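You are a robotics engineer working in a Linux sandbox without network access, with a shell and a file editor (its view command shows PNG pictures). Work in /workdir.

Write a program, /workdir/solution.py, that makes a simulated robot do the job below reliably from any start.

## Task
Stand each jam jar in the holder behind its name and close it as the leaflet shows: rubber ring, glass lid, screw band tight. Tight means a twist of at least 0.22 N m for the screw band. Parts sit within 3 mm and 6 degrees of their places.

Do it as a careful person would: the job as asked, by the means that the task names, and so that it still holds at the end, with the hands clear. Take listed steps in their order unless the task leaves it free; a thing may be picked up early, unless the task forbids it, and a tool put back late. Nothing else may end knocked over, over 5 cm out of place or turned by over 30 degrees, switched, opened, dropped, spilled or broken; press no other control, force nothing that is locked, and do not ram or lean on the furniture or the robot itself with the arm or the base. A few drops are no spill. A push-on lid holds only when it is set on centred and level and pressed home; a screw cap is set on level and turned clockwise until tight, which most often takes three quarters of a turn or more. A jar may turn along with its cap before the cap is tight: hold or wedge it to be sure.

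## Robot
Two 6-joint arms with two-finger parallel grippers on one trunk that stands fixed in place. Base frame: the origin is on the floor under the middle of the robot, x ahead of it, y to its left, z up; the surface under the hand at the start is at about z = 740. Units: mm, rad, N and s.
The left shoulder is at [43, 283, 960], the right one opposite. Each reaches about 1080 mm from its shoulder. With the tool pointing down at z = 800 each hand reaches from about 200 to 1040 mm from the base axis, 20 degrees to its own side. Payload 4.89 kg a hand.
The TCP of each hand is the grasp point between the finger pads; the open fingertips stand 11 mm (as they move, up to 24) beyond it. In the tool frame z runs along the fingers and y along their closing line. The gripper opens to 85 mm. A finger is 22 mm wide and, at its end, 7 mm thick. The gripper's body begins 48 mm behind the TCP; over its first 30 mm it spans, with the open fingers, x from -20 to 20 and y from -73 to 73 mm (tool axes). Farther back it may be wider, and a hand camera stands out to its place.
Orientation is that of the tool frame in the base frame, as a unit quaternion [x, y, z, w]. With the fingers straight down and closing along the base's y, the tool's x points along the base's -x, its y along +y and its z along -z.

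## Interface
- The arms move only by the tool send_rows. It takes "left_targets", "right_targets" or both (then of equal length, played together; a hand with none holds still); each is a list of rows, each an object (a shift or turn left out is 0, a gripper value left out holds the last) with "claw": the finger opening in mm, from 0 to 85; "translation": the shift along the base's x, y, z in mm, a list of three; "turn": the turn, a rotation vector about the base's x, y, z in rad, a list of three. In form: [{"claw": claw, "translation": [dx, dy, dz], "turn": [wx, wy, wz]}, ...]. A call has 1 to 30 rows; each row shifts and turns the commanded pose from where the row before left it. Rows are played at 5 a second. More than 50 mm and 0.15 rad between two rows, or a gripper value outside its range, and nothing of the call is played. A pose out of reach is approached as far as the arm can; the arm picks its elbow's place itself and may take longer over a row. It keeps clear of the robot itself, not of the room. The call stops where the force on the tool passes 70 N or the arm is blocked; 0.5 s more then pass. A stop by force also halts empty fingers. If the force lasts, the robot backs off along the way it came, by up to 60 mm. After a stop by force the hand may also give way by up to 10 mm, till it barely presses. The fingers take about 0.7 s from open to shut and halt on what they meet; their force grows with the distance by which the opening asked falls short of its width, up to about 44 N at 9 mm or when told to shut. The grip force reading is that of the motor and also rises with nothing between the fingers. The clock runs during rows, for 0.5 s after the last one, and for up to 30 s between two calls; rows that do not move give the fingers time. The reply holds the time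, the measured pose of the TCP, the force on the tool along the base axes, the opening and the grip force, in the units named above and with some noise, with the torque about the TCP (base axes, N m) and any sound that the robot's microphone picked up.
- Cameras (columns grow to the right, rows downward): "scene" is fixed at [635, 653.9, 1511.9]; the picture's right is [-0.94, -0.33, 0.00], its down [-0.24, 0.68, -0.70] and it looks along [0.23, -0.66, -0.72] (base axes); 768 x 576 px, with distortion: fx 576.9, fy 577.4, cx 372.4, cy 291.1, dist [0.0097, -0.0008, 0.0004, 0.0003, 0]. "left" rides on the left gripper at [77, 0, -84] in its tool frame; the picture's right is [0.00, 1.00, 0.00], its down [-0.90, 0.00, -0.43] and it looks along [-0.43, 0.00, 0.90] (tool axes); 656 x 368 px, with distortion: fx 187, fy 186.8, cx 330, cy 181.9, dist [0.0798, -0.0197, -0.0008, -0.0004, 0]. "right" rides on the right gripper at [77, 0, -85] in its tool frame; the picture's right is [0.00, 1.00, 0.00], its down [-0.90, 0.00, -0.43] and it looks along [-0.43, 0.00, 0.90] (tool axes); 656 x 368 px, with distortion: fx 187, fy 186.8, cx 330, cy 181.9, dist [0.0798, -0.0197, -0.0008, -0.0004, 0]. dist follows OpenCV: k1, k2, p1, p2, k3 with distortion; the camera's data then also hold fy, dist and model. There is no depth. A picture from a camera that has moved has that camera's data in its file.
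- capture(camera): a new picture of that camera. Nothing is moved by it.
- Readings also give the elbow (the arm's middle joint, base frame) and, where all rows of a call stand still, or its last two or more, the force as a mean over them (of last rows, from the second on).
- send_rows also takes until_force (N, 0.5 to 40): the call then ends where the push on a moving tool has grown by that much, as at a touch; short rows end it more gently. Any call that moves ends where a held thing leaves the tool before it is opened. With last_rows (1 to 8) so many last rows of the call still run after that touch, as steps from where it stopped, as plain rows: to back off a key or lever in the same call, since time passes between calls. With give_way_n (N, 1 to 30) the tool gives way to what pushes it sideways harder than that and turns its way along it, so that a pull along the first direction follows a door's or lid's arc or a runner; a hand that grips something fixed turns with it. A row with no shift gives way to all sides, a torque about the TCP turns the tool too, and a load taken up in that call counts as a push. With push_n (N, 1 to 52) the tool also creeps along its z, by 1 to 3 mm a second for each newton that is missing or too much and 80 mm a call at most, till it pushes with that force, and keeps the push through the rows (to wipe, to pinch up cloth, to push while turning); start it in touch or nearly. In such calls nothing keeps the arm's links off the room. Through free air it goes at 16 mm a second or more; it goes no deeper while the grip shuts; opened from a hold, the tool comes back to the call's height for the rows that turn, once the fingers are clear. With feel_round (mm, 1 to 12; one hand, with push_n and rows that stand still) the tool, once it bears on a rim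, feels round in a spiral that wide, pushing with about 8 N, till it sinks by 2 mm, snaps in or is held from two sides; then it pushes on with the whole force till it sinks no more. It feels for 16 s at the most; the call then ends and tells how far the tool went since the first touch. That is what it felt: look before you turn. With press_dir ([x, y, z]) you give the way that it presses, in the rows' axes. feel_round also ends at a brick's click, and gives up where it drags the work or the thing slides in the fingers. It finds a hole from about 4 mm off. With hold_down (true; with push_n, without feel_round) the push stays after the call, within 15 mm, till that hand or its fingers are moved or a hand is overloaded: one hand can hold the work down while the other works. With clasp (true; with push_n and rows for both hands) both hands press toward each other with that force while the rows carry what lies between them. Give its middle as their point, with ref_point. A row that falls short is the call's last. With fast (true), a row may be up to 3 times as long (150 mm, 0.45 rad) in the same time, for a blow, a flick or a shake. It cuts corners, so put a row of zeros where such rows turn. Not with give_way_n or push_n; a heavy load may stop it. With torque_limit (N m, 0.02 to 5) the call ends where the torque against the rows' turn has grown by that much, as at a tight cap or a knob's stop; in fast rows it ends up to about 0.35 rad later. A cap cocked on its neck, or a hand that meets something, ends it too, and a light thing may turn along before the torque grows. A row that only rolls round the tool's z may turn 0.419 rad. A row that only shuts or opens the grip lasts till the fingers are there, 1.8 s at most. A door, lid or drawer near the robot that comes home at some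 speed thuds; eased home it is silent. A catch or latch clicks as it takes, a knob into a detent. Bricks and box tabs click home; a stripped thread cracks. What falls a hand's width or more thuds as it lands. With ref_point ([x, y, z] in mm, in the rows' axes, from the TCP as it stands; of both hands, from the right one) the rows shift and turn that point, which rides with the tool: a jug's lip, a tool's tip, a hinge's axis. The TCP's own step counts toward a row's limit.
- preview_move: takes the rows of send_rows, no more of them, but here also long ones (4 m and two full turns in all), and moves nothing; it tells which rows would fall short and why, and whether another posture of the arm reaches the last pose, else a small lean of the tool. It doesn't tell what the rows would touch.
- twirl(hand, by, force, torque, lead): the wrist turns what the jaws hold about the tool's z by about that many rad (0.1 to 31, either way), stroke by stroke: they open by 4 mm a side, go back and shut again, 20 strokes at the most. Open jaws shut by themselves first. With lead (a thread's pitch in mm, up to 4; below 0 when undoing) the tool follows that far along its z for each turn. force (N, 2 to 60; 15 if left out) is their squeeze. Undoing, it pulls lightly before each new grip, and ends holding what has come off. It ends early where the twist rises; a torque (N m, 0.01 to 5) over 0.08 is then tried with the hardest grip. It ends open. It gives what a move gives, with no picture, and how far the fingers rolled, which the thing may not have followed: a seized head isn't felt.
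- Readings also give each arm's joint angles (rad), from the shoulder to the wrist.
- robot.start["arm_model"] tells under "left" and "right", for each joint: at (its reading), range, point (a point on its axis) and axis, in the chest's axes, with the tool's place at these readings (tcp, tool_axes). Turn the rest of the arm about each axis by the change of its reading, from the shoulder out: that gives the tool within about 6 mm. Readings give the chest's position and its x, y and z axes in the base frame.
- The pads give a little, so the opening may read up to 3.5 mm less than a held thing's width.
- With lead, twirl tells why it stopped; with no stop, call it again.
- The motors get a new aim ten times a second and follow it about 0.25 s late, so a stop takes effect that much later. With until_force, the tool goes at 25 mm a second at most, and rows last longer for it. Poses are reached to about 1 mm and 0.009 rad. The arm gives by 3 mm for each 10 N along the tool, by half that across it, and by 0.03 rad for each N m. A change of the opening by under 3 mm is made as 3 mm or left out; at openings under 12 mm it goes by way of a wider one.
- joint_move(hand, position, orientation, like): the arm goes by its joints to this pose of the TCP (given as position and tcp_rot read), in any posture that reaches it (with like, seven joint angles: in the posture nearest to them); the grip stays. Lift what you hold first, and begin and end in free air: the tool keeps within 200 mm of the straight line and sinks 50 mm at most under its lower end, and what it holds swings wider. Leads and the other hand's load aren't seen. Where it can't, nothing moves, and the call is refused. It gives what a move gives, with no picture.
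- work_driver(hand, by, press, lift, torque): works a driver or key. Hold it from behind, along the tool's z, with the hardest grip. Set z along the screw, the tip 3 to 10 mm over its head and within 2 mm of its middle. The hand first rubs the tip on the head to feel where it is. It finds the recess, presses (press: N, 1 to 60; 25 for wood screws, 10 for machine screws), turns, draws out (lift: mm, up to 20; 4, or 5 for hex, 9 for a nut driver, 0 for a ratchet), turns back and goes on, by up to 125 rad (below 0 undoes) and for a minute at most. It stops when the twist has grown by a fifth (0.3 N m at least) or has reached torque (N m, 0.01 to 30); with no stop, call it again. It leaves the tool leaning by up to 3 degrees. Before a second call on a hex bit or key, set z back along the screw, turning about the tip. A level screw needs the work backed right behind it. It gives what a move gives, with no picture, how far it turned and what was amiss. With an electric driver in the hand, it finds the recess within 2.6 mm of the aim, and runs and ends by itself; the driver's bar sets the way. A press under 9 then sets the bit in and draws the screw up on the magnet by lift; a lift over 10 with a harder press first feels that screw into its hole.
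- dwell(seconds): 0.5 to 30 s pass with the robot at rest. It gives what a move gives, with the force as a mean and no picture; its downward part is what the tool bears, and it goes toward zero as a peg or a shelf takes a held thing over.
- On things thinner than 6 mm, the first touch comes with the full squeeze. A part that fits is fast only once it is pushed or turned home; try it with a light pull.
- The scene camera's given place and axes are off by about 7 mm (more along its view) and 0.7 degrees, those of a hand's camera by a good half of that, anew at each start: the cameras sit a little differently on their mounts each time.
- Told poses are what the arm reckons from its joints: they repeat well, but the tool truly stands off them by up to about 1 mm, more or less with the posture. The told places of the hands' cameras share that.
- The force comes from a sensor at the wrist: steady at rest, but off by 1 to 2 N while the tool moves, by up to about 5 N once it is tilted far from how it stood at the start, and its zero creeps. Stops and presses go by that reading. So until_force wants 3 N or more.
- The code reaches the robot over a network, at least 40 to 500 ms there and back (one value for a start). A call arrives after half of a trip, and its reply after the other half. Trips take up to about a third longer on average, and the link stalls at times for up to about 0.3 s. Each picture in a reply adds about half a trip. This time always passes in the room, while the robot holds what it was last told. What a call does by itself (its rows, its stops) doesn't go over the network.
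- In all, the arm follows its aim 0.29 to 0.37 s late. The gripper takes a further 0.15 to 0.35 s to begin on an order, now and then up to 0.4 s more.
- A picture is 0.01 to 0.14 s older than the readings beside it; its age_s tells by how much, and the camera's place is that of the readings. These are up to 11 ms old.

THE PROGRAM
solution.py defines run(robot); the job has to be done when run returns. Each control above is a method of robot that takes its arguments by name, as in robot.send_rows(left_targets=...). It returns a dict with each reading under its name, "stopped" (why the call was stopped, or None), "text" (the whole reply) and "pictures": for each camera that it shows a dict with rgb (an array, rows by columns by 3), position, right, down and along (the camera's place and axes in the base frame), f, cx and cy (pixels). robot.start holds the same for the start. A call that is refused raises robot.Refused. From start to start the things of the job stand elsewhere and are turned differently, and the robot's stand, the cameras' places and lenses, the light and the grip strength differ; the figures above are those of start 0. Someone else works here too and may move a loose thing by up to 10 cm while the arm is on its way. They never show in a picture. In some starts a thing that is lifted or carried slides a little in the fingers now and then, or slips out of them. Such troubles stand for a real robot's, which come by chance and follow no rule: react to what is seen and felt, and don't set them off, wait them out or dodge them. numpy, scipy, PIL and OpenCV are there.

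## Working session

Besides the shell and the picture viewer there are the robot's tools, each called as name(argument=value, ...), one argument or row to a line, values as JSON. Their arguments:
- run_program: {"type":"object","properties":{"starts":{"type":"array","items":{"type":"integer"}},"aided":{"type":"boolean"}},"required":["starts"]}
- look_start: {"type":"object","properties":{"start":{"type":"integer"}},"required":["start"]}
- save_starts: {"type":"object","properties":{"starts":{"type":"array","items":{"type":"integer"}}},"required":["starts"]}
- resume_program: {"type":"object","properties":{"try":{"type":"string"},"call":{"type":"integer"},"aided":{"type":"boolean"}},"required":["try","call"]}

Start 0 reads:
t: 0.0
left_position: [558.7, 222.8, 1085.7]
left_tcp_rot: [0.0, 1.0, 0.0, 0.0]
left_wrist_force: [0.0, 0.0, 0.0]
left_moment: [0.0, 0.0, 0.0]
left_grip_width: 85.1
left_finger_force: 0.1
left_joint angles: [0.124, 0.073, 0.0, 1.642, 1.716, 1.571, 0.124]
left_elbow: [89.9, 409.1, 1384.1]
right_position: [656.4, -225.5, 1006.8]
right_tcp_rot: [0.001, 1.0, 0.0, 0.0]
right_wrist_force: [0.0, 0.0, 0.0]
right_moment: [0.0, 0.0, 0.0]
right_grip_width: 85.1
right_finger_force: 0.0
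right_joint angles: [0.101, 0.33, 0.0, 1.534, 1.864, 1.571, 0.101]
right_elbow: [195.9, -398.9, 1362.0]
chest position: [0.1, 0.0, 959.9]
chest axes: [[1.0, -0.0004, 0.0], [0.0004, 1.0, 0.0], [0.0, 0.0, 1.0]]
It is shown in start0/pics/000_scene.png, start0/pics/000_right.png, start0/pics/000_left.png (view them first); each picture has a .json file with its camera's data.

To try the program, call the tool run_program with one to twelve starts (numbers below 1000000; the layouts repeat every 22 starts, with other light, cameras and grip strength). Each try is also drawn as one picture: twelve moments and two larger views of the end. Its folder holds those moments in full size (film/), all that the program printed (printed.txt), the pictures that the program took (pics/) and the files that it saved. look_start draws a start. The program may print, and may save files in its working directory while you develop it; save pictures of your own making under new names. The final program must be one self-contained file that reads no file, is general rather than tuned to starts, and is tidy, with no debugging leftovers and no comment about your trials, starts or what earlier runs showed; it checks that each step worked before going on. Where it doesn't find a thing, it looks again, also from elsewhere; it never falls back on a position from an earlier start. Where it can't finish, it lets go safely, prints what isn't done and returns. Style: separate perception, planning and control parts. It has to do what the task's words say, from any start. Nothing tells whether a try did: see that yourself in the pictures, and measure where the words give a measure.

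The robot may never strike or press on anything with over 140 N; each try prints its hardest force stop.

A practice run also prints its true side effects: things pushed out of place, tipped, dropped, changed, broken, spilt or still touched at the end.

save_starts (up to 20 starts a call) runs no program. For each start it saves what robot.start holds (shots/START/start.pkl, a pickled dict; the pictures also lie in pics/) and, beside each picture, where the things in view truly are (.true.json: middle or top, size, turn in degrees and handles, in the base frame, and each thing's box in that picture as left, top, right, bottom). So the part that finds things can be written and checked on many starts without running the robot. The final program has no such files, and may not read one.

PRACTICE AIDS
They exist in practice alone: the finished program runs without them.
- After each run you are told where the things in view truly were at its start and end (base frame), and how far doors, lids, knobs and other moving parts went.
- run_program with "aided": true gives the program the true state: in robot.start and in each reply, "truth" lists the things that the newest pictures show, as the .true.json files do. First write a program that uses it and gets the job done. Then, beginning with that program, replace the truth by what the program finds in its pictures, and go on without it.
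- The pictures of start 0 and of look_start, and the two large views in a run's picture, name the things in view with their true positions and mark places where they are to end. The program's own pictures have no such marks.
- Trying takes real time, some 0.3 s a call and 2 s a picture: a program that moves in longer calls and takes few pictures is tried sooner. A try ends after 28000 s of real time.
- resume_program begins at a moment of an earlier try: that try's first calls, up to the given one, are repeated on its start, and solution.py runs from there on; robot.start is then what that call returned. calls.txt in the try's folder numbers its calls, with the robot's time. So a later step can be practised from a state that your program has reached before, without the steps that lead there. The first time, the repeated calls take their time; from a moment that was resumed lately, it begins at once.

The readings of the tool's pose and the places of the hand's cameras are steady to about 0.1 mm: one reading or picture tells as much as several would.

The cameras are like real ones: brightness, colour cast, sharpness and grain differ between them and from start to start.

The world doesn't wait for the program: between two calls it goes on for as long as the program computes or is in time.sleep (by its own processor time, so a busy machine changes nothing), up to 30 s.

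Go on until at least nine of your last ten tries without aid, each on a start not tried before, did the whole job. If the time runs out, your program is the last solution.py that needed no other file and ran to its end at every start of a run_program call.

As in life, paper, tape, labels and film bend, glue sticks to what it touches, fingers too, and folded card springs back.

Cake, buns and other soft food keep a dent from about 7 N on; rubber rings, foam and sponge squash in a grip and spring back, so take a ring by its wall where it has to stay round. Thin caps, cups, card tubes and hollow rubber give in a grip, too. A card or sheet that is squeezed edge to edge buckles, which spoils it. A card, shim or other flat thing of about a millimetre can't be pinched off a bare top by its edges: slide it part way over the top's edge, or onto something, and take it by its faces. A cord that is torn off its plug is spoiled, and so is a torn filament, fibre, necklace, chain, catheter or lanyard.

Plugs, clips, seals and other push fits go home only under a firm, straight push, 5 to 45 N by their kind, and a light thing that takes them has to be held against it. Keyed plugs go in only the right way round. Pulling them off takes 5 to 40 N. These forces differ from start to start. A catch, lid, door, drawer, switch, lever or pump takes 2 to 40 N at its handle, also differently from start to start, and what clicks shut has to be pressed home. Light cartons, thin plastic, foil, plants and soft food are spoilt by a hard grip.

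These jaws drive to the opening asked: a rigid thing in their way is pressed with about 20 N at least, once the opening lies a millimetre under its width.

```bash
cd /workdir; ls -laR . | head -60; for f in start0/pics/*.json; do echo $f; cat $f; echo; done; nproc; free -g; python3 -V
```

```text
.:
total 16
drwxr-xr-x  4 agent agent 4096 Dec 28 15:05 .
drwxr-xr-x 22 root  root  4096 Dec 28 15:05 ..
drwxr-xr-x  2 agent agent 4096 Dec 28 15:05 pics
drwxr-xr-x  3 agent agent 4096 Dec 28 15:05 start0

./pics:
total 8
drwxr-xr-x 2 agent agent 4096 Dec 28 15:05 .
drwxr-xr-x 4 agent agent 4096 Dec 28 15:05 ..

./start0:
total 12
drwxr-xr-x 3 agent agent 4096 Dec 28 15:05 .
drwxr-xr-x 4 agent agent 4096 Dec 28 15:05 ..
drwxr-xr-x 2 agent agent 4096 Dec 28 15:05 pics

./start0/pics:
total 1288
drwxr-xr-x 2 agent agent   4096 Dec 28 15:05 .
drwxr-xr-x 3 agent agent   4096 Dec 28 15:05 ..
-rw-r--r-- 1 agent agent    274 Jan  1  1970 000_left.json
-rw-r--r-- 1 agent agent 328924 Jan  1  1970 000_left.png
-rw-r--r-- 1 agent agent    276 Jan  1  1970 000_right.json
-rw-r--r-- 1 agent agent 312478 Jan  1  1970 000_right.png
-rw-r--r-- 1 agent agent    275 Jan  1  1970 000_scene.json
-rw-r--r-- 1 agent agent 649597 Jan  1  1970 000_scene.png
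start0/pics/000_left.json
{"position": [479.9, 222.8, 1170.0], "right": [-0.0004, 1.0, -0.001], "down": [0.9025, 0.0007, 0.4308], "along": [0.4308, -0.0007, -0.9025], "f": 187.0, "cx": 330.0, "cy": 181.9, "fy": 186.8, "dist": [0.0798, -0.0197, -0.0008, -0.0004, 0], "model": "radial", "age_s": 0.028}
start0/pics/000_right.json
{"position": [581.2, -227.0, 1090.6], "right": [0.0009, 1.0, -0.0013], "down": [0.9025, -0.0003, 0.4308], "along": [0.4308, -0.0014, -0.9025], "f": 187.0, "cx": 330.0, "cy": 181.9, "fy": 186.8, "dist": [0.0798, -0.0197, -0.0008, -0.0004, 0], "model": "radial", "age_s": 0.031}
start0/pics/000_scene.json
{"position": [635.0, 653.9, 1511.9], "right": [-0.9444, -0.3289, 0.0], "down": [-0.2364, 0.6788, -0.6952], "along": [0.2287, -0.6565, -0.7188], "f": 576.9, "cx": 372.4, "cy": 291.1, "fy": 577.4, "dist": [0.0097, -0.0008, 0.0004, 0.0003, 0], "model": "radial", "age_s": 0.043}
2
               total        used        free      shared  buff/cache   available
Mem:               3           0           3           0           0           3
Swap:              0           0           0
Python 3.13.15
```

View /workdir/start0/pics/000_scene.png

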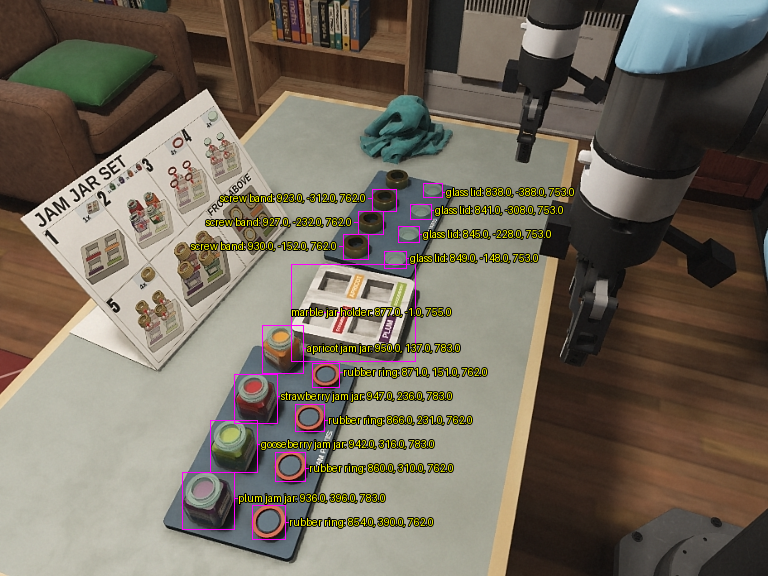

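View /workdir/start0/pics/000_right.png

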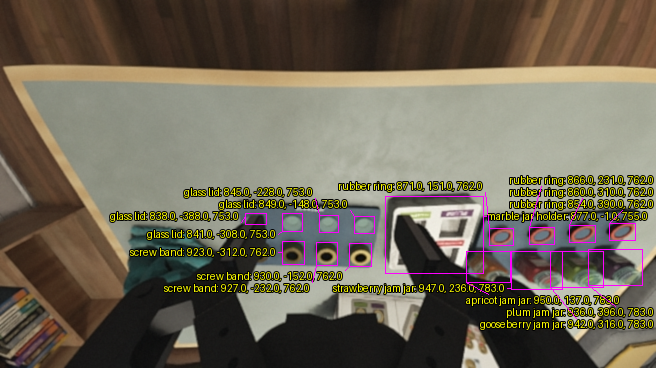

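View /workdir/start0/pics/000_left.png

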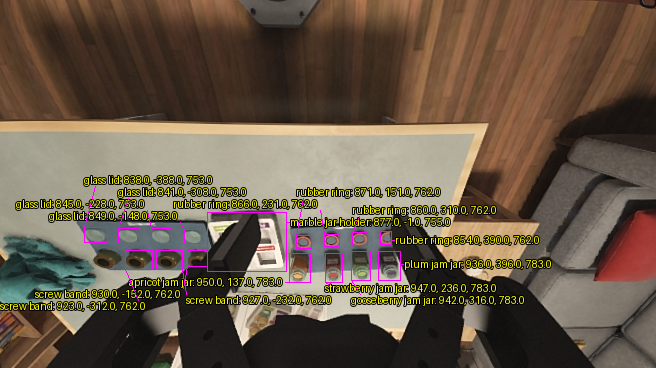

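save_starts(
  starts=[0,1,2,3,4,5,6,7,8,9,10,11,12,13,14,15,16,17,18,19],
)

```text
shots/0: start.pkl, pics/000_scene.true.json, pics/000_right.true.json, pics/000_left.true.json
shots/1: start.pkl, pics/000_scene.true.json, pics/000_right.true.json, pics/000_left.true.json
shots/2: start.pkl, pics/000_scene.true.json, pics/000_right.true.json, pics/000_left.true.json
shots/3: start.pkl, pics/000_scene.true.json, pics/000_right.true.json, pics/000_left.true.json
shots/4: start.pkl, pics/000_scene.true.json, pics/000_right.true.json, pics/000_left.true.json
shots/5: start.pkl, pics/000_scene.true.json, pics/000_right.true.json, pics/000_left.true.json
shots/6: start.pkl, pics/000_scene.true.json, pics/000_right.true.json, pics/000_left.true.json
shots/7: start.pkl, pics/000_scene.true.json, pics/000_right.true.json, pics/000_left.true.json
shots/8: start.pkl, pics/000_scene.true.json, pics/000_right.true.json, pics/000_left.true.json
shots/9: start.pkl, pics/000_scene.true.json, pics/000_right.true.json, pics/000_left.true.json
shots/10: start.pkl, pics/000_scene.true.json, pics/000_right.true.json, pics/000_left.true.json
shots/11: start.pkl, pics/000_scene.true.json, pics/000_right.true.json, pics/000_left.true.json
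shots/12: start.pkl, pics/000_scene.true.json, pics/000_right.true.json, pics/000_left.true.json
shots/13: start.pkl, pics/000_scene.true.json, pics/000_right.true.json, pics/000_left.true.json
shots/14: start.pkl, pics/000_scene.true.json, pics/000_right.true.json, pics/000_left.true.json
shots/15: start.pkl, pics/000_scene.true.json, pics/000_right.true.json, pics/000_left.true.json
shots/16: start.pkl, pics/000_scene.true.json, pics/000_right.true.json, pics/000_left.true.json
shots/17: start.pkl, pics/000_scene.true.json, pics/000_right.true.json, pics/000_left.true.json
shots/18: start.pkl, pics/000_scene.true.json, pics/000_right.true.json, pics/000_left.true.json
shots/19: start.pkl, pics/000_scene.true.json, pics/000_right.true.json, pics/000_left.true.json
```

```bash
cd /workdir; ls -R shots | head -30; cat shots/0/pics/*scene*.true.json
```

```text
shots:
0
1
10
11
12
13
14
15
16
17
18
19
2
3
4
5
6
7
8
9

shots/0:
pics
start.pkl

shots/0/pics:
000_left.json
000_left.png
000_left.true.json
{"time_s": 0.0, "things": [{"name": "marble jar holder", "centre": [877.0, -1.0, 755.0], "size": [170.0, 180.0, 30.0], "yaw": -86.0, "tilt": 0, "foot_top_z": [740.0, 770.0], "box": [291, 264, 415, 361]}, {"name": "strawberry jam jar", "centre": [947.0, 236.0, 783.0], "size": [48.0, 48.0, 62.0], "yaw": -86.0, "tilt": 0, "foot_top_z": [752.0, 814.0], "box": [234, 374, 277, 423]}, {"name": "apricot jam jar", "centre": [950.0, 137.0, 783.0], "size": [48.0, 48.0, 62.0], "yaw": -19.0, "tilt": 0, "foot_top_z": [752.0, 814.0], "box": [262, 325, 303, 373]}, {"name": "plum jam jar", "centre": [936.0, 396.0, 783.0], "size": [48.0, 48.0, 62.0], "yaw": -86.0, "tilt": 0, "foot_top_z": [752.0, 814.0], "box": [182, 472, 234, 529]}, {"name": "gooseberry jam jar", "centre": [942.0, 316.0, 783.0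], "size": [48.0, 48.0, 62.0], "yaw": -86.0, "tilt": 0, "foot_top_z": [752.0, 814.0], "box": [210, 420, 257, 472]}, {"name": "rubber ring", "centre": [854.0, 390.0, 762.0], "size": [42.0, 42.0, 4.0], "yaw": -86.0, "tilt": 0, "foot_top_z": [760.0, 764.0], "box": [252, 505, 285, 539]}, {"name": "rubber ring", "centre": [860.0, 310.0, 762.0], "size": [42.0, 42.0, 4.0], "yaw": -86.0, "tilt": 0, "foot_top_z": [760.0, 764.0], "box": [275, 452, 305, 481]}, {"name": "rubber ring", "centre": [866.0, 231.0, 762.0], "size": [42.0, 42.0, 4.0], "yaw": -86.0, "tilt": 0, "foot_top_z": [760.0, 764.0], "box": [295, 404, 324, 431]}, {"name": "rubber ring", "centre": [871.0, 151.0, 762.0], "size": [42.0, 42.0, 4.0], "yaw": -86.0, "tilt": 0, "foot_top_z": [760.0, 764.0], "box": [312, 363, 339, 387]}, {"name": "glass lid", "centre": [849.0, -148.0, 753.0], "size": [42.0, 42.0, 14.0], "yaw": -93.0, "tilt": 0, "foot_top_z": [746.0, 760.0], "box": [384, 251, 406, 268]}, {"name": "glass lid", "centre": [845.0, -228.0, 753.0], "size": [42.0, 42.0, 14.0], "yaw": -93.0, "tilt": 0, "foot_top_z": [746.0, 760.0], "box": [398, 226, 419, 242]}, {"name": "glass lid", "centre": [841.0, -308.0, 753.0], "size": [42.0, 42.0, 14.0], "yaw": -93.0, "tilt": 0, "foot_top_z": [746.0, 760.0], "box": [410, 204, 431, 219]}, {"name": "glass lid", "centre": [838.0, -388.0, 753.0], "size": [42.0, 42.0, 14.0], "yaw": -93.0, "tilt": 0, "foot_top_z": [746.0, 760.0], "box": [423, 183, 442, 197]}, {"name": "screw band", "centre": [930.0, -152.0, 762.0], "size": [50.0, 50.0, 21.0], "yaw": 177.0, "tilt": 0, "foot_top_z": [752.0, 773.0], "box": [343, 234, 368, 259]}, {"name": "screw band", "centre": [927.0, -232.0, 762.0], "size": [50.0, 50.0, 21.0], "yaw": 177.0, "tilt": 0, "foot_top_z": [752.0, 773.0], "box": [358, 211, 383,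 234]}, {"name": "screw band", "centre": [923.0, -312.0, 762.0], "size": [50.0, 50.0, 21.0], "yaw": 177.0, "tilt": 0, "foot_top_z": [752.0, 773.0], "box": [372, 189, 396, 211]}]}
```

```bash
cd /workdir; cat > ld.py <<'E'
import pickle,json,numpy as np
def start(i): return pickle.load(open(f'/workdir/shots/{i}/start.pkl','rb'))
def truth(i):
    out=[]
    for c in ('scene','left','right'):
        for t in json.load(open(f'/workdir/shots/{i}/pics/000_{c}.true.json'))['things']:
            if not any(o['name']==t['name'] and np.allclose(o['centre'],t['centre'],atol=3) for o in out): out.append(t)
    return out
E
python3 -c "
from ld import *
s=start(0)
for k,v in s.items():
    if k=='pictures':
        for c,p in v.items(): print(c,{a:(b if a!='rgb' else b.shape) for a,b in p.items()})
    else: print(k,repr(v))
for i in range(20):
    s=start(i)
    print('---',i,s['left_position'],s['right_position'],s['pictures']['scene']['position'],s['chest position'])
    for t in truth(i): print('  ',t['name'],t['centre'],t['size'],t['yaw'],t['foot_top_z'],{k:v for k,v in t.items() if k not in ('name','centre','size','yaw','foot_top_z','box')} if t['tilt'] else '') if i<6 else None
"

```

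```text
stopped None
text 't: 0.0\nleft_position: [558.7, 222.8, 1085.7]\nleft_tcp_rot: [0.0, 1.0, 0.0, 0.0]\nleft_wrist_force: [0.0, 0.0, 0.0]\nleft_moment: [0.0, 0.0, 0.0]\nleft_grip_width: 85.1\nleft_finger_force: 0.1\nleft_joint angles: [0.124, 0.073, 0.0, 1.642, 1.716, 1.571, 0.124]\nleft_elbow: [89.9, 409.1, 1384.1]\nright_position: [656.4, -225.5, 1006.8]\nright_tcp_rot: [0.001, 1.0, 0.0, 0.0]\nright_wrist_force: [0.0, 0.0, 0.0]\nright_moment: [0.0, 0.0, 0.0]\nright_grip_width: 85.1\nright_finger_force: 0.0\nright_joint angles: [0.101, 0.33, 0.0, 1.534, 1.864, 1.571, 0.101]\nright_elbow: [195.9, -398.9, 1362.0]\nchest position: [0.1, 0.0, 959.9]\nchest axes: [[1.0, -0.0004, 0.0], [0.0004, 1.0, 0.0], [0.0, 0.0, 1.0]]'
t 0.0
left_position [558.7, 222.8, 1085.7]
left_tcp_rot [0.0, 1.0, 0.0, 0.0]
left_wrist_force [0.0, 0.0, 0.0]
left_moment [0.0, 0.0, 0.0]
left_grip_width 85.1
left_finger_force 0.1
left_joint angles [0.124, 0.073, 0.0, 1.642, 1.716, 1.571, 0.124]
left_elbow [89.9, 409.1, 1384.1]
right_position [656.4, -225.5, 1006.8]
right_tcp_rot [0.001, 1.0, 0.0, 0.0]
right_wrist_force [0.0, 0.0, 0.0]
right_moment [0.0, 0.0, 0.0]
right_grip_width 85.1
right_finger_force 0.0
right_joint angles [0.101, 0.33, 0.0, 1.534, 1.864, 1.571, 0.101]
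right_elbow [195.9, -398.9, 1362.0]
chest position [0.1, 0.0, 959.9]
chest axes [[1.0, -0.0004, 0.0], [0.0004, 1.0, 0.0], [0.0, 0.0, 1.0]]
scene {'position': array([ 635. ,  653.9, 1511.9]), 'right': array([-0.9444, -0.3289,  0.    ]), 'down': array([-0.2364,  0.6788, -0.6952]), 'along': array([ 0.2287, -0.6565, -0.7188]), 'f': 576.9, 'cx': 372.4, 'cy': 291.1, 'fy': 577.4, 'dist': array([ 0.0097, -0.0008,  0.0004,  0.0003,  0.    ]), 'model': 'radial', 'age_s': 0.043, 'rgb': (576, 768, 3)}
right {'position': array([ 581.2, -227. , 1090.6]), 'right': array([ 9.0e-04,  1.0e+00, -1.3e-03]), 'down': array([ 9.025e-01, -3.000e-04,  4.308e-01]), 'along': array([ 0.4308, -0.0014, -0.9025]), 'f': 187.0, 'cx': 330.0, 'cy': 181.9, 'fy': 186.8, 'dist': array([ 0.0798, -0.0197, -0.0008, -0.0004,  0.    ]), 'model': 'radial', 'age_s': 0.031, 'rgb': (368, 656, 3)}
left {'position': array([ 479.9,  222.8, 1170. ]), 'right': array([-4.e-04,  1.e+00, -1.e-03]), 'down': array([9.025e-01, 7.000e-04, 4.308e-01]), 'along': array([ 4.308e-01, -7.000e-04, -9.025e-01]), 'f': 187.0, 'cx': 330.0, 'cy': 181.9, 'fy': 186.8, 'dist': array([ 0.0798, -0.0197, -0.0008, -0.0004,  0.    ]), 'model': 'radial', 'age_s': 0.028, 'rgb': (368, 656, 3)}
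arm_model {'left': {'at': [0.12339, 0.07278, 0.0, 1.64218, 1.71548, 1.57062, 0.12357], 'range': [[-2.96706, 2.96706], [-1.65806, 1.95477], [0.0, 0.0], [0.03491, 2.86234], [-1.15192, 4.76475], [-2.96706, 2.96706], [-3.05433, 3.05433]], 'point': [[60.0, 420.0, 0.0], [43.0, 283.0, 0.0], [43.0, 283.0, 0.0], [89.8, 409.2, 423.9], [474.8, 361.5, 367.6], [459.2, 235.5, 367.6], [558.5, 223.2, 267.6]], 'axis': [[0.0, 0.0, -1.0], [0.123, 0.9924, 0.0], [0.0, 0.0, 0.0], [0.123, 0.9924, 0.0], [-0.123, -0.9924, 0.0], [0.9924, -0.123, 0.0005], [-0.0005, 0.0002, 1.0]], 'slides': [False, False, False, False, False, False, False], 'tcp': [558.5, 223.1, 125.6], 'tool_axes': [[-1.0, -0.0003, -0.0005], [-0.0003, 1.0, -0.0002], [0.0005, -0.0002, -1.0]]}, 'right': {'at': [0.10053, 0.33022, 0.0, 1.53362, 1.86436, 1.57097, 0.1014], 'range': [[-2.96706, 2.96706], [-1.65806, 1.95477], [0.0, 0.0], [0.03491, 2.86234], [-1.15192, 4.76475], [-2.96706, 2.96706], [-3.05433, 3.05433]], 'point': [[60.0, -420.0, 0.0], [46.2, -282.7, 0.0], [46.2, -282.7, 0.0], [196.4, -399.2, 402.0], [569.8, -361.5, 288.8], [557.1, -235.2, 288.8], [656.6, -225.2, 188.8]], 'axis': [[0.0, 0.0, 1.0], [-0.1004, 0.995, 0.0], [0.0, 0.0, 0.0], [-0.1004, 0.995, 0.0], [0.1004, -0.995, 0.0], [-0.995, -0.1004, -0.0005], [0.0005, -0.0002, -1.0]], 'slides': [False, False, False, False, False, False, False], 'tcp': [656.7, -225.2, 46.8], 'tool_axes': [[-1.0, 0.001, -0.0005], [0.001, 1.0, -0.0002], [0.0005, -0.0002, -1.0]]}}
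--- 0 [558.7, 222.8, 1085.7] [656.4, -225.5, 1006.8] [ 635.   653.9 1511.9] [0.1, 0.0, 959.9]
   marble jar holder [877.0, -1.0, 755.0] [170.0, 180.0, 30.0] -86.0 [740.0, 770.0] 
   strawberry jam jar [947.0, 236.0, 783.0] [48.0, 48.0, 62.0] -86.0 [752.0, 814.0] 
   apricot jam jar [950.0, 137.0, 783.0] [48.0, 48.0, 62.0] -19.0 [752.0, 814.0] 
   plum jam jar [936.0, 396.0, 783.0] [48.0, 48.0, 62.0] -86.0 [752.0, 814.0] 
   gooseberry jam jar [942.0, 316.0, 783.0] [48.0, 48.0, 62.0] -86.0 [752.0, 814.0] 
   rubber ring [854.0, 390.0, 762.0] [42.0, 42.0, 4.0] -86.0 [760.0, 764.0] 
   rubber ring [860.0, 310.0, 762.0] [42.0, 42.0, 4.0] -86.0 [760.0, 764.0] 
   rubber ring [866.0, 231.0, 762.0] [42.0, 42.0, 4.0] -86.0 [760.0, 764.0] 
   rubber ring [871.0, 151.0, 762.0] [42.0, 42.0, 4.0] -86.0 [760.0, 764.0] 
   glass lid [849.0, -148.0, 753.0] [42.0, 42.0, 14.0] -93.0 [746.0, 760.0] 
   glass lid [845.0, -228.0, 753.0] [42.0, 42.0, 14.0] -93.0 [746.0, 760.0] 
   glass lid [841.0, -308.0, 753.0] [42.0, 42.0, 14.0] -93.0 [746.0, 760.0] 
   glass lid [838.0, -388.0, 753.0] [42.0, 42.0, 14.0] -93.0 [746.0, 760.0] 
   screw band [930.0, -152.0, 762.0] [50.0, 50.0, 21.0] 177.0 [752.0, 773.0] 
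   screw band [927.0, -232.0, 762.0] [50.0, 50.0, 21.0] 177.0 [752.0, 773.0] 
   screw band [923.0, -312.0, 762.0] [50.0, 50.0, 21.0] 177.0 [752.0, 773.0] 
--- 1 [402.7, 605.3, 1012.5] [629.2, -258.3, 992.7] [ 442.1  627.6 1805.6] [-0.0, -0.0, 960.0]
   marble jar holder [906.0, 11.0, 755.0] [170.0, 180.0, 30.0] -89.0 [740.0, 770.0] 
   strawberry jam jar [935.0, 239.0, 783.0] [48.0, 48.0, 62.0] -86.0 [752.0, 814.0] 
   apricot jam jar [942.0, 159.0, 783.0] [48.0, 48.0, 62.0] -86.0 [752.0, 814.0] 
   plum jam jar [923.0, 398.0, 783.0] [48.0, 48.0, 62.0] -86.0 [752.0, 814.0] 
   gooseberry jam jar [929.0, 318.0, 783.0] [48.0, 48.0, 62.0] -86.0 [752.0, 814.0] 
   rubber ring [841.0, 392.0, 762.0] [42.0, 42.0, 4.0] -86.0 [760.0, 764.0] 
   rubber ring [848.0, 312.0, 762.0] [42.0, 42.0, 4.0] -86.0 [760.0, 764.0] 
   rubber ring [854.0, 232.0, 762.0] [42.0, 42.0, 4.0] -86.0 [760.0, 764.0] 
   rubber ring [860.0, 153.0, 762.0] [42.0, 42.0, 4.0] -86.0 [760.0, 764.0] 
   glass lid [795.0, -175.0, 753.0] [42.0, 42.0, 14.0] -74.0 [746.0, 760.0] 
   glass lid [816.0, -252.0, 753.0] [42.0, 42.0, 14.0] -74.0 [746.0, 760.0] 
   glass lid [838.0, -329.0, 753.0] [42.0, 42.0, 14.0] -74.0 [746.0, 760.0] 
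   glass lid [860.0, -406.0, 753.0] [42.0, 42.0, 14.0] -74.0 [746.0, 760.0] 
   screw band [874.0, -153.0, 762.0] [50.0, 50.0, 21.0] -164.0 [752.0, 773.0] 
   screw band [895.0, -230.0, 762.0] [50.0, 50.0, 21.0] -164.0 [752.0, 773.0] 
   screw band [917.0, -307.0, 762.0] [50.0, 50.0, 21.0] -164.0 [752.0, 773.0] 
--- 2 [666.4, 367.6, 1019.4] [614.8, -301.0, 1083.1] [ 582.  -707.6 1394.7] [0.0, -0.0, 959.8]
   marble jar holder [924.0, 56.0, 755.0] [170.0, 180.0, 30.0] -83.0 [740.0, 770.0] 
   strawberry jam jar [937.0, 293.0, 783.0] [48.0, 48.0, 62.0] -86.0 [752.0, 814.0] 
   apricot jam jar [943.0, 214.0, 783.0] [48.0, 48.0, 62.0] -86.0 [752.0, 814.0] 
   plum jam jar [925.0, 453.0, 783.0] [48.0, 48.0, 62.0] -86.0 [752.0, 814.0] 
   gooseberry jam jar [931.0, 373.0, 783.0] [48.0, 48.0, 62.0] -86.0 [752.0, 814.0] 
   rubber ring [843.0, 447.0, 762.0] [42.0, 42.0, 4.0] -86.0 [760.0, 764.0] 
   rubber ring [849.0, 367.0, 762.0] [42.0, 42.0, 4.0] -86.0 [760.0, 764.0] 
   rubber ring [855.0, 287.0, 762.0] [42.0, 42.0, 4.0] -86.0 [760.0, 764.0] 
   rubber ring [861.0, 208.0, 762.0] [42.0, 42.0, 4.0] -86.0 [760.0, 764.0] 
   glass lid [822.0, -95.0, 753.0] [42.0, 42.0, 14.0] -91.0 [746.0, 760.0] 
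   glass lid [820.0, -175.0, 753.0] [42.0, 42.0, 14.0] -91.0 [746.0, 760.0] 
   glass lid [819.0, -255.0, 753.0] [42.0, 42.0, 14.0] -91.0 [746.0, 760.0] 
   glass lid [818.0, -335.0, 753.0] [42.0, 42.0, 14.0] -91.0 [746.0, 760.0] 
   screw band [904.0, -96.0, 762.0] [50.0, 50.0, 21.0] 179.0 [752.0, 773.0] 
   screw band [902.0, -176.0, 762.0] [50.0, 50.0, 21.0] 179.0 [752.0, 773.0] 
   screw band [901.0, -256.0, 762.0] [50.0, 50.0, 21.0] 179.0 [752.0, 773.0] 
--- 3 [623.7, 283.8, 1080.6] [573.4, -234.4, 1040.7] [ 512.5 1011.8 1540.9] [0.1, -0.1, 960.0]
   marble jar holder [884.0, -13.0, 755.0] [170.0, 180.0, 30.0] -84.0 [740.0, 770.0] 
   strawberry jam jar [927.0, 213.0, 783.0] [48.0, 48.0, 62.0] -90.0 [752.0, 814.0] 
   apricot jam jar [928.0, 133.0, 783.0] [48.0, 48.0, 62.0] -90.0 [752.0, 814.0] 
   plum jam jar [926.0, 373.0, 783.0] [48.0, 48.0, 62.0] -90.0 [752.0, 814.0] 
   gooseberry jam jar [927.0, 293.0, 783.0] [48.0, 48.0, 62.0] -90.0 [752.0, 814.0] 
   rubber ring [844.0, 373.0, 762.0] [42.0, 42.0, 4.0] -90.0 [760.0, 764.0] 
   rubber ring [845.0, 293.0, 762.0] [42.0, 42.0, 4.0] -90.0 [760.0, 764.0] 
   rubber ring [845.0, 213.0, 762.0] [42.0, 42.0, 4.0] -90.0 [760.0, 764.0] 
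   rubber ring [846.0, 133.0, 762.0] [42.0, 42.0, 4.0] -90.0 [760.0, 764.0] 
   glass lid [857.0, -165.0, 753.0] [42.0, 42.0, 14.0] -90.0 [746.0, 760.0] 
   glass lid [857.0, -245.0, 753.0] [42.0, 42.0, 14.0] -90.0 [746.0, 760.0] 
   glass lid [857.0, -325.0, 753.0] [42.0, 42.0, 14.0] -90.0 [746.0, 760.0] 
   glass lid [857.0, -405.0, 753.0] [42.0, 42.0, 14.0] -90.0 [746.0, 760.0] 
   screw band [939.0, -165.0, 762.0] [50.0, 50.0, 21.0] 180.0 [752.0, 773.0] 
   screw band [939.0, -245.0, 762.0] [50.0, 50.0, 21.0] 180.0 [752.0, 773.0] 
   screw band [939.0, -325.0, 762.0] [50.0, 50.0, 21.0] 180.0 [752.0, 773.0] 
--- 4 [566.9, 193.2, 992.4] [675.6, -389.7, 1033.1] [ 655.9  630.5 1570. ] [-0.1, 0.1, 960.1]
   marble jar holder [899.0, -5.0, 755.0] [170.0, 180.0, 30.0] -79.0 [740.0, 770.0] 
   strawberry jam jar [939.0, 226.0, 783.0] [48.0, 48.0, 62.0] -168.0 [752.0, 814.0] 
   apricot jam jar [927.0, 159.0, 783.0] [48.0, 48.0, 62.0] -94.0 [752.0, 814.0] 
   plum jam jar [943.0, 399.0, 783.0] [48.0, 48.0, 62.0] -94.0 [752.0, 814.0] 
   gooseberry jam jar [938.0, 319.0, 783.0] [48.0, 48.0, 62.0] -94.0 [752.0, 814.0] 
   rubber ring [861.0, 404.0, 762.0] [42.0, 42.0, 4.0] -94.0 [760.0, 764.0] 
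   rubber ring [856.0, 325.0, 762.0] [42.0, 42.0, 4.0] -94.0 [760.0, 764.0] 
   rubber ring [850.0, 245.0, 762.0] [42.0, 42.0, 4.0] -94.0 [760.0, 764.0] 
   rubber ring [845.0, 165.0, 762.0] [42.0, 42.0, 4.0] -94.0 [760.0, 764.0] 
   glass lid [832.0, -175.0, 753.0] [42.0, 42.0, 14.0] -83.0 [746.0, 760.0] 
   glass lid [841.0, -254.0, 753.0] [42.0, 42.0, 14.0] -83.0 [746.0, 760.0] 
   glass lid [850.0, -333.0, 753.0] [42.0, 42.0, 14.0] -83.0 [746.0, 760.0] 
   glass lid [859.0, -413.0, 753.0] [42.0, 42.0, 14.0] -83.0 [746.0, 760.0] 
   screw band [913.0, -165.0, 762.0] [50.0, 50.0, 21.0] -173.0 [752.0, 773.0] 
   screw band [922.0, -245.0, 762.0] [50.0, 50.0, 21.0] -173.0 [752.0, 773.0] 
   screw band [932.0, -324.0, 762.0] [50.0, 50.0, 21.0] -173.0 [752.0, 773.0] 
--- 5 [527.2, 190.0, 1065.8] [562.0, -290.5, 1002.9] [ 571.3 -631.1 1555.6] [0.0, -0.1, 959.9]
   marble jar holder [933.0, -1.0, 755.0] [170.0, 180.0, 30.0] -92.0 [740.0, 770.0] 
   strawberry jam jar [907.0, 232.0, 783.0] [48.0, 48.0, 62.0] -107.0 [752.0, 814.0] 
   apricot jam jar [877.0, 140.0, 783.0] [48.0, 48.0, 62.0] -110.0 [752.0, 814.0] 
   plum jam jar [954.0, 385.0, 783.0] [48.0, 48.0, 62.0] -107.0 [752.0, 814.0] 
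   gooseberry jam jar [931.0, 309.0, 783.0] [48.0, 48.0, 62.0] -107.0 [752.0, 814.0] 
   rubber ring [876.0, 409.0, 762.0] [42.0, 42.0, 4.0] -107.0 [760.0, 764.0] 
   rubber ring [852.0, 333.0, 762.0] [42.0, 42.0, 4.0] -107.0 [760.0, 764.0] 
   rubber ring [829.0, 256.0, 762.0] [42.0, 42.0, 4.0] -107.0 [760.0, 764.0] 
   rubber ring [805.0, 180.0, 762.0] [42.0, 42.0, 4.0] -107.0 [760.0, 764.0] 
   glass lid [833.0, -151.0, 753.0] [42.0, 42.0, 14.0] -95.0 [746.0, 760.0] 
   glass lid [826.0, -230.0, 753.0] [42.0, 42.0, 14.0] -95.0 [746.0, 760.0] 
   glass lid [818.0, -310.0, 753.0] [42.0, 42.0, 14.0] -95.0 [746.0, 760.0] 
   glass lid [811.0, -390.0, 753.0] [42.0, 42.0, 14.0] -95.0 [746.0, 760.0] 
   screw band [915.0, -158.0, 762.0] [50.0, 50.0, 21.0] 175.0 [752.0, 773.0] 
   screw band [907.0, -238.0, 762.0] [50.0, 50.0, 21.0] 175.0 [752.0, 773.0] 
   screw band [900.0, -318.0, 762.0] [50.0, 50.0, 21.0] 175.0 [752.0, 773.0] 
--- 6 [677.4, 331.7, 1081.6] [631.3, -283.7, 1042.1] [ 677.   606.2 1605.1] [0.0, 0.1, 960.1]
--- 7 [510.8, 230.3, 1090.3] [553.7, -254.5, 985.3] [ 670.3 -701.  1485.1] [0.1, -0.0, 960.0]
--- 8 [642.4, 249.1, 1076.6] [541.4, -144.2, 1092.8] [ 432.5 -571.  1445.9] [-0.1, -0.2, 959.9]
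--- 9 [603.0, 271.1, 1067.7] [587.0, -250.0, 1000.9] [  566.1 -1081.4  1593.5] [0.0, 0.0, 960.2]
--- 10 [579.6, 260.7, 1022.2] [643.1, -366.4, 1038.9] [ 615.   679.5 1480.6] [-0.1, 0.1, 960.1]
--- 11 [400.1, 604.1, 1034.4] [553.6, -322.2, 996.9] [ 547.6  945.7 1552.1] [-0.0, 0.0, 960.1]
--- 12 [715.7, 348.4, 1019.3] [589.2, -311.3, 1055.5] [ 546.  -496.6 1650.8] [-0.0, -0.1, 960.0]
--- 13 [593.5, 171.8, 1072.1] [674.7, -378.4, 1001.8] [ 631.5 -903.  1826.9] [0.1, 0.1, 959.8]
--- 14 [510.9, 230.6, 1073.7] [648.4, -231.5, 1087.7] [ 391.7  990.5 1610.1] [-0.1, -0.0, 960.1]
--- 15 [685.5, 290.4, 1016.1] [562.5, -292.7, 1071.5] [ 496.  -616.2 1500.8] [0.0, 0.0, 960.1]
--- 16 [541.1, 146.2, 1080.7] [655.3, -385.9, 1066.2] [ 705.7 -753.1 1475. ] [0.1, -0.1, 960.1]
--- 17 [535.7, 165.8, 1074.2] [565.7, -243.5, 1004.6] [ 695.1  572.1 1594.1] [-0.0, -0.1, 960.1]
--- 18 [607.2, 212.4, 1033.6] [615.1, -319.6, 1059.1] [ 532.6  735.8 1365.8] [-0.1, 0.1, 959.9]
--- 19 [545.8, 127.5, 1052.8] [602.8, -425.2, 989.0] [ 593.3  629.2 1415.6] [0.1, 0.1, 960.1]
```

save_starts(
  starts=[20,21,22,23,24,25,26,27,28,29,30,31,32,33,34,35,36,37,38,39],
)

```text
shots/20: start.pkl, pics/000_scene.true.json, pics/000_right.true.json, pics/000_left.true.json
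shots/21: start.pkl, pics/000_scene.true.json, pics/000_right.true.json, pics/000_left.true.json
shots/22: start.pkl, pics/000_scene.true.json, pics/000_right.true.json, pics/000_left.true.json
shots/23: start.pkl, pics/000_scene.true.json, pics/000_right.true.json, pics/000_left.true.json
shots/24: start.pkl, pics/000_scene.true.json, pics/000_right.true.json, pics/000_left.true.json
shots/25: start.pkl, pics/000_scene.true.json, pics/000_right.true.json, pics/000_left.true.json
shots/26: start.pkl, pics/000_scene.true.json, pics/000_right.true.json, pics/000_left.true.json
shots/27: start.pkl, pics/000_scene.true.json, pics/000_right.true.json, pics/000_left.true.json
shots/28: start.pkl, pics/000_scene.true.json, pics/000_right.true.json, pics/000_left.true.json
shots/29: start.pkl, pics/000_scene.true.json, pics/000_right.true.json, pics/000_left.true.json
shots/30: start.pkl, pics/000_scene.true.json, pics/000_right.true.json, pics/000_left.true.json
shots/31: start.pkl, pics/000_scene.true.json, pics/000_right.true.json, pics/000_left.true.json
shots/32: start.pkl, pics/000_scene.true.json, pics/000_right.true.json, pics/000_left.true.json
shots/33: start.pkl, pics/000_scene.true.json, pics/000_right.true.json, pics/000_left.true.json
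shots/34: start.pkl, pics/000_scene.true.json, pics/000_right.true.json, pics/000_left.true.json
shots/35: start.pkl, pics/000_scene.true.json, pics/000_right.true.json, pics/000_left.true.json
shots/36: start.pkl, pics/000_scene.true.json, pics/000_right.true.json, pics/000_left.true.json
shots/37: start.pkl, pics/000_scene.true.json, pics/000_right.true.json, pics/000_left.true.json
shots/38: start.pkl, pics/000_scene.true.json, pics/000_right.true.json, pics/000_left.true.json
shots/39: start.pkl, pics/000_scene.true.json, pics/000_right.true.json, pics/000_left.true.json
```

```bash
cd /workdir; mkdir -p v; python3 -c "
from ld import *
import cv2
for i in range(40):
    T=truth(i)
    g=lambda n:[(int(t['centre'][0]),int(t['centre'][1]),int(t['yaw'])) for t in T if n in t['name']]
    print(i,'H',g('holder'),'J',[(t['name'][:2],int(t['centre'][0]),int(t['centre'][1]),int(t['yaw'])) for t in T if 'jam jar' in t['name']]); 
    if i<24: print('    R',g('ring'),'L',g('lid'),'B',g('band'), set(t['name'] for t in T if not any(k in t['name'] for k in ('jam jar','ring','lid','band'))), set((t['name'][-4:],tuple(t['size']),tuple(t['foot_top_z'])) for t in T) if i in (0,7,13) else '')
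print(set((t['name'],tuple(t['size']),tuple(t['foot_top_z'])) for i in range(40) for t in truth(i)))
ims=[start(i)['pictures']['scene']['rgb'] for i in range(1,7)]
cv2.imwrite('v/a.png',np.vstack([np.hstack(ims[k:k+2]) for k in (0,2,4)])[...,::-1])
"

```

```text
0 H [(877, -1, -86)] J [('st', 947, 236, -86), ('ap', 950, 137, -19), ('pl', 936, 396, -86), ('go', 942, 316, -86)]
    R [(854, 390, -86), (860, 310, -86), (866, 231, -86), (871, 151, -86)] L [(849, -148, -93), (845, -228, -93), (841, -308, -93), (838, -388, -93)] B [(930, -152, 177), (927, -232, 177), (923, -312, 177)] {'marble jar holder'} {('ring', (42.0, 42.0, 4.0), (760.0, 764.0)), (' lid', (42.0, 42.0, 14.0), (746.0, 760.0)), ('lder', (170.0, 180.0, 30.0), (740.0, 770.0)), (' jar', (48.0, 48.0, 62.0), (752.0, 814.0)), ('band', (50.0, 50.0, 21.0), (752.0, 773.0))}
1 H [(906, 11, -89)] J [('st', 935, 239, -86), ('ap', 942, 159, -86), ('pl', 923, 398, -86), ('go', 929, 318, -86)]
    R [(841, 392, -86), (848, 312, -86), (854, 232, -86), (860, 153, -86)] L [(795, -175, -74), (816, -252, -74), (838, -329, -74), (860, -406, -74)] B [(874, -153, -164), (895, -230, -164), (917, -307, -164)] {'marble jar holder'} 
2 H [(924, 56, -83)] J [('st', 937, 293, -86), ('ap', 943, 214, -86), ('pl', 925, 453, -86), ('go', 931, 373, -86)]
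    R [(843, 447, -86), (849, 367, -86), (855, 287, -86), (861, 208, -86)] L [(822, -95, -91), (820, -175, -91), (819, -255, -91), (818, -335, -91)] B [(904, -96, 179), (902, -176, 179), (901, -256, 179)] {'marble jar holder'} 
3 H [(884, -13, -84)] J [('st', 927, 213, -90), ('ap', 928, 133, -90), ('pl', 926, 373, -90), ('go', 927, 293, -90)]
    R [(844, 373, -90), (845, 293, -90), (845, 213, -90), (846, 133, -90)] L [(857, -165, -90), (857, -245, -90), (857, -325, -90), (857, -405, -90)] B [(939, -165, 180), (939, -245, 180), (939, -325, 180)] {'marble jar holder'} 
4 H [(899, -5, -79)] J [('st', 939, 226, -168), ('ap', 927, 159, -94), ('pl', 943, 399, -94), ('go', 938, 319, -94)]
    R [(861, 404, -94), (856, 325, -94), (850, 245, -94), (845, 165, -94)] L [(832, -175, -83), (841, -254, -83), (850, -333, -83), (859, -413, -83)] B [(913, -165, -173), (922, -245, -173), (932, -324, -173)] {'marble jar holder'} 
5 H [(933, -1, -92)] J [('st', 907, 232, -107), ('ap', 877, 140, -110), ('pl', 954, 385, -107), ('go', 931, 309, -107)]
    R [(876, 409, -107), (852, 333, -107), (829, 256, -107), (805, 180, -107)] L [(833, -151, -95), (826, -230, -95), (818, -310, -95), (811, -390, -95)] B [(915, -158, 175), (907, -238, 175), (900, -318, 175)] {'marble jar holder'} 
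6 H [(910, -7, -100)] J [('st', 907, 243, -89), ('ap', 909, 163, -89), ('pl', 904, 403, -89), ('go', 906, 323, -89)]
    R [(822, 402, -89), (824, 322, -89), (825, 242, -89), (827, 162, -89)] L [(810, -179, -81), (823, -258, -81), (836, -337, -81), (850, -416, -81)] B [(891, -166, -171), (904, -245, -171), (917, -324, -171)] {'marble jar holder'} 
7 H [(880, -18, -96)] J [('st', 909, 225, -91), ('ap', 909, 145, -91), ('pl', 911, 385, -91), ('go', 910, 305, -91)]
    R [(829, 385, -91), (828, 305, -91), (827, 225, -91), (827, 145, -91)] L [(857, -165, -90), (857, -245, -90), (857, -325, -90), (857, -405, -90)] B [(939, -165, 180), (939, -245, 180), (939, -325, 180)] {'marble jar holder'} {('ring', (42.0, 42.0, 4.0), (760.0, 764.0)), (' lid', (42.0, 42.0, 14.0), (746.0, 760.0)), ('lder', (170.0, 180.0, 30.0), (740.0, 770.0)), (' jar', (48.0, 48.0, 62.0), (752.0, 814.0)), ('band', (50.0, 50.0, 21.0), (752.0, 773.0))}
8 H [(918, 62, -100)] J [('st', 953, 311, 175), ('ap', 939, 215, -90), ('pl', 936, 447, -125), ('go', 939, 375, -90)]
    R [(857, 455, -90), (857, 375, -90), (857, 295, -90), (857, 215, -90)] L [(846, -97, -86), (851, -176, -86), (857, -256, -86), (862, -336, -86)] B [(928, -91, -176), (933, -171, -176), (938, -251, -176)] {'marble jar holder'} 
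9 H [(914, 17, -96)] J [('st', 939, 245, -90), ('ap', 939, 165, -90), ('pl', 939, 405, -90), ('go', 939, 325, -90)]
    R [(857, 405, -90), (857, 325, -90), (857, 245, -90), (857, 165, -90)] L [(822, -157, -89), (823, -237, -89), (824, -317, -89), (824, -397, -89)] B [(904, -156, -179), (905, -236, -179), (906, -316, -179)] {'marble jar holder'} 
10 H [(916, -22, -91)] J [('st', 925, 230, -81), ('ap', 923, 148, 3), ('pl', 901, 389, -81), ('go', 913, 310, -81)]
    R [(820, 376, -81), (832, 297, -81), (844, 218, -81), (856, 139, -81)] L [(857, -165, -90), (857, -245, -90), (857, -325, -90), (857, -405, -90)] B [(939, -165, 180), (939, -245, 180), (939, -325, 180)] {'marble jar holder'} 
11 H [(902, -6, -88)] J [('st', 903, 239, -96), ('ap', 895, 159, -96), ('pl', 938, 387, -110), ('go', 912, 319, -96)]
    R [(839, 407, -96), (830, 327, -96), (822, 248, -96), (813, 168, -96)] L [(857, -165, -90), (857, -245, -90), (857, -325, -90), (857, -405, -90)] B [(939, -165, 180), (939, -245, 180), (939, -325, 180)] {'marble jar holder'} 
12 H [(892, -10, -79)] J [('st', 914, 239, -91), ('ap', 912, 159, -91), ('pl', 925, 410, 1), ('go', 916, 319, -91)]
    R [(835, 400, -91), (834, 320, -91), (832, 240, -91), (830, 160, -91)] L [(814, -166, -89), (816, -246, -89), (819, -326, -89), (821, -406, -89)] B [(896, -164, -179), (898, -244, -179), (901, -324, -179)] {'marble jar holder'} 
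13 H [(909, -4, -74)] J [('st', 930, 242, -94), ('ap', 925, 163, -94), ('pl', 955, 391, 70), ('go', 935, 322, -94)]
    R [(858, 407, -94), (853, 327, -94), (848, 248, -94), (843, 168, -94)] L [(857, -165, -90), (857, -245, -90), (857, -325, -90), (857, -405, -90)] B [(939, -165, 180), (939, -245, 180), (939, -325, 180)] {'marble jar holder'} {('ring', (42.0, 42.0, 4.0), (760.0, 764.0)), (' lid', (42.0, 42.0, 14.0), (746.0, 760.0)), ('lder', (170.0, 180.0, 30.0), (740.0, 770.0)), (' jar', (48.0, 48.0, 62.0), (752.0, 814.0)), ('band', (50.0, 50.0, 21.0), (752.0, 773.0))}
14 H [(930, 7, -93)] J [('st', 904, 223, -5), ('ap', 917, 143, 157), ('pl', 893, 418, -122), ('go', 912, 322, -84)]
    R [(822, 392, -84), (830, 313, -84), (839, 233, -84), (848, 154, -84)] L [(821, -178, -80), (834, -257, -80), (848, -335, -80), (861, -414, -80)] B [(902, -164, -170), (915, -243, -170), (929, -322, -170)] {'marble jar holder'} 
15 H [(871, -4, -92)] J [('st', 917, 233, -95), ('ap', 911, 153, -95), ('pl', 943, 385, -148), ('go', 923, 313, -95)]
    R [(848, 399, -95), (842, 319, -95), (835, 240, -95), (829, 160, -95)] L [(831, -148, -91), (830, -228, -91), (829, -308, -91), (828, -388, -91)] B [(913, -149, 179), (912, -229, 179), (911, -309, 179)] {'marble jar holder'} 
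16 H [(915, -10, -85)] J [('st', 907, 231, -90), ('ap', 908, 151, -90), ('pl', 906, 391, -90), ('go', 907, 311, -90)]
    R [(824, 391, -90), (825, 311, -90), (825, 231, -90), (826, 151, -90)] L [(819, -171, -85), (826, -251, -85), (833, -331, -85), (840, -410, -85)] B [(901, -156, 180), (907, -244, -175), (915, -323, -175)] {'marble jar holder'} 
17 H [(911, -56, -89)] J [('st', 924, 176, -86), ('ap', 942, 116, -82), ('pl', 913, 368, 11), ('go', 918, 274, -82)]
    R [(826, 341, -82), (837, 262, -82), (849, 183, -82), (860, 104, -82)] L [(853, -203, -88), (855, -283, -88), (858, -363, -88), (861, -443, -88)] B [(935, -201, -178), (937, -281, -178), (940, -360, -178)] {'marble jar holder'} 
18 H [(941, -20, -86)] J [('st', 917, 239, -85), ('ap', 925, 159, -85), ('pl', 888, 406, -30), ('go', 910, 318, -85)]
    R [(821, 390, -85), (828, 310, -85), (836, 231, -85), (843, 151, -85)] L [(857, -165, -90), (857, -245, -90), (857, -325, -90), (857, -405, -90)] B [(939, -165, 180), (939, -245, 180), (939, -325, 180)] {'marble jar holder'} 
19 H [(890, -90, -94)] J [('st', 937, 143, -91), ('ap', 935, 63, -91), ('pl', 940, 303, -91), ('go', 938, 223, -91)]
    R [(859, 305, -91), (857, 225, -91), (855, 145, -91), (853, 65, -91)] L [(840, -254, -86), (845, -334, -86), (851, -414, -86), (857, -494, -86)] B [(922, -248, -176), (927, -328, -176), (933, -408, -176)] {'marble jar holder'} 
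20 H [(874, 78, -92)] J [('st', 916, 315, -98), ('ap', 905, 236, -98), ('pl', 931, 493, -114), ('go', 927, 395, -98)]
    R [(857, 485, -98), (846, 406, -98), (835, 327, -98), (824, 247, -98)] L [(857, -65, -90), (857, -145, -90), (857, -225, -90), (857, -305, -90)] B [(939, -65, 180), (939, -145, 180), (939, -225, 180)] {'marble jar holder'} 
21 H [(876, 26, -93)] J [('st', 939, 285, -83), ('ap', 948, 205, -83), ('pl', 921, 444, -83), ('go', 930, 364, -83)]
    R [(839, 434, -83), (849, 355, -83), (858, 275, -83), (867, 196, -83)] L [(857, -115, -90), (857, -195, -90), (857, -275, -90), (857, -355, -90)] B [(939, -115, 180), (939, -195, 180), (939, -275, 180)] {'marble jar holder'} 
22 H [(877, -1, -86)] J [('st', 947, 236, -86), ('ap', 950, 137, -19), ('pl', 936, 396, -86), ('go', 942, 316, -86)]
    R [(854, 390, -86), (860, 310, -86), (866, 231, -86), (871, 151, -86)] L [(849, -148, -93), (845, -228, -93), (841, -308, -93), (838, -388, -93)] B [(930, -152, 177), (927, -232, 177), (923, -312, 177)] {'marble jar holder'} 
23 H [(906, 11, -89)] J [('st', 935, 239, -86), ('ap', 942, 159, -86), ('pl', 923, 398, -86), ('go', 929, 318, -86)]
    R [(841, 392, -86), (848, 312, -86), (854, 232, -86), (860, 153, -86)] L [(795, -175, -74), (816, -252, -74), (838, -329, -74), (860, -406, -74)] B [(874, -153, -164), (895, -230, -164), (917, -307, -164)] {'marble jar holder'} 
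24 H [(924, 56, -83)] J [('st', 937, 293, -86), ('ap', 943, 214, -86), ('pl', 925, 453, -86), ('go', 931, 373, -86)]
25 H [(884, -13, -84)] J [('st', 927, 213, -90), ('ap', 928, 133, -90), ('pl', 926, 373, -90), ('go', 927, 293, -90)]
26 H [(899, -5, -79)] J [('st', 939, 226, -168), ('ap', 927, 160, -94), ('pl', 943, 399, -94), ('go', 937, 319, -94)]
27 H [(933, -1, -92)] J [('st', 907, 232, -107), ('ap', 877, 140, -110), ('pl', 954, 385, -107), ('go', 931, 309, -107)]
28 H [(910, -6, -100)] J [('st', 907, 244, -89), ('ap', 909, 164, -89), ('pl', 904, 404, -89), ('go', 906, 324, -89)]
29 H [(880, -18, -96)] J [('st', 909, 225, -91), ('ap', 909, 145, -91), ('pl', 911, 385, -91), ('go', 910, 305, -91)]
30 H [(918, 62, -100)] J [('st', 953, 311, 175), ('ap', 939, 215, -90), ('pl', 936, 447, -125), ('go', 939, 375, -90)]
31 H [(914, 17, -96)] J [('st', 939, 245, -90), ('ap', 939, 165, -90), ('pl', 939, 405, -90), ('go', 939, 325, -90)]
32 H [(916, -22, -91)] J [('st', 925, 230, -81), ('ap', 923, 148, 3), ('pl', 901, 389, -81), ('go', 913, 310, -81)]
33 H [(902, -6, -88)] J [('st', 903, 239, -96), ('ap', 895, 159, -96), ('pl', 938, 387, -110), ('go', 912, 318, -96)]
34 H [(892, -10, -79)] J [('st', 914, 239, -91), ('ap', 912, 159, -91), ('pl', 925, 410, 1), ('go', 916, 319, -91)]
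35 H [(909, -3, -74)] J [('st', 930, 243, -94), ('ap', 925, 163, -94), ('pl', 954, 392, 70), ('go', 935, 323, -94)]
36 H [(930, 7, -93)] J [('st', 904, 223, -5), ('ap', 917, 143, 157), ('pl', 893, 418, -122), ('go', 912, 322, -84)]
37 H [(871, -5, -92)] J [('st', 917, 233, -95), ('ap', 911, 153, -95), ('pl', 943, 384, -148), ('go', 923, 313, -95)]
38 H [(915, -10, -85)] J [('st', 907, 231, -90), ('ap', 908, 151, -90), ('pl', 906, 391, -90), ('go', 907, 311, -90)]
39 H [(912, -56, -89)] J [('st', 924, 176, -86), ('ap', 941, 116, -82), ('pl', 912, 369, 11), ('go', 918, 274, -82)]
{('gooseberry jam jar', (48.0, 48.0, 62.0), (752.0, 814.0)), ('screw band', (50.0, 50.0, 21.0), (752.0, 773.0)), ('glass lid', (42.0, 42.0, 14.0), (746.0, 760.0)), ('strawberry jam jar', (48.0, 48.0, 62.0), (752.0, 814.0)), ('marble jar holder', (170.0, 180.0, 30.0), (740.0, 770.0)), ('plum jam jar', (48.0, 48.0, 62.0), (752.0, 814.0)), ('rubber ring', (42.0, 42.0, 4.0), (760.0, 764.0)), ('apricot jam jar', (48.0, 48.0, 62.0), (752.0, 814.0))}
```

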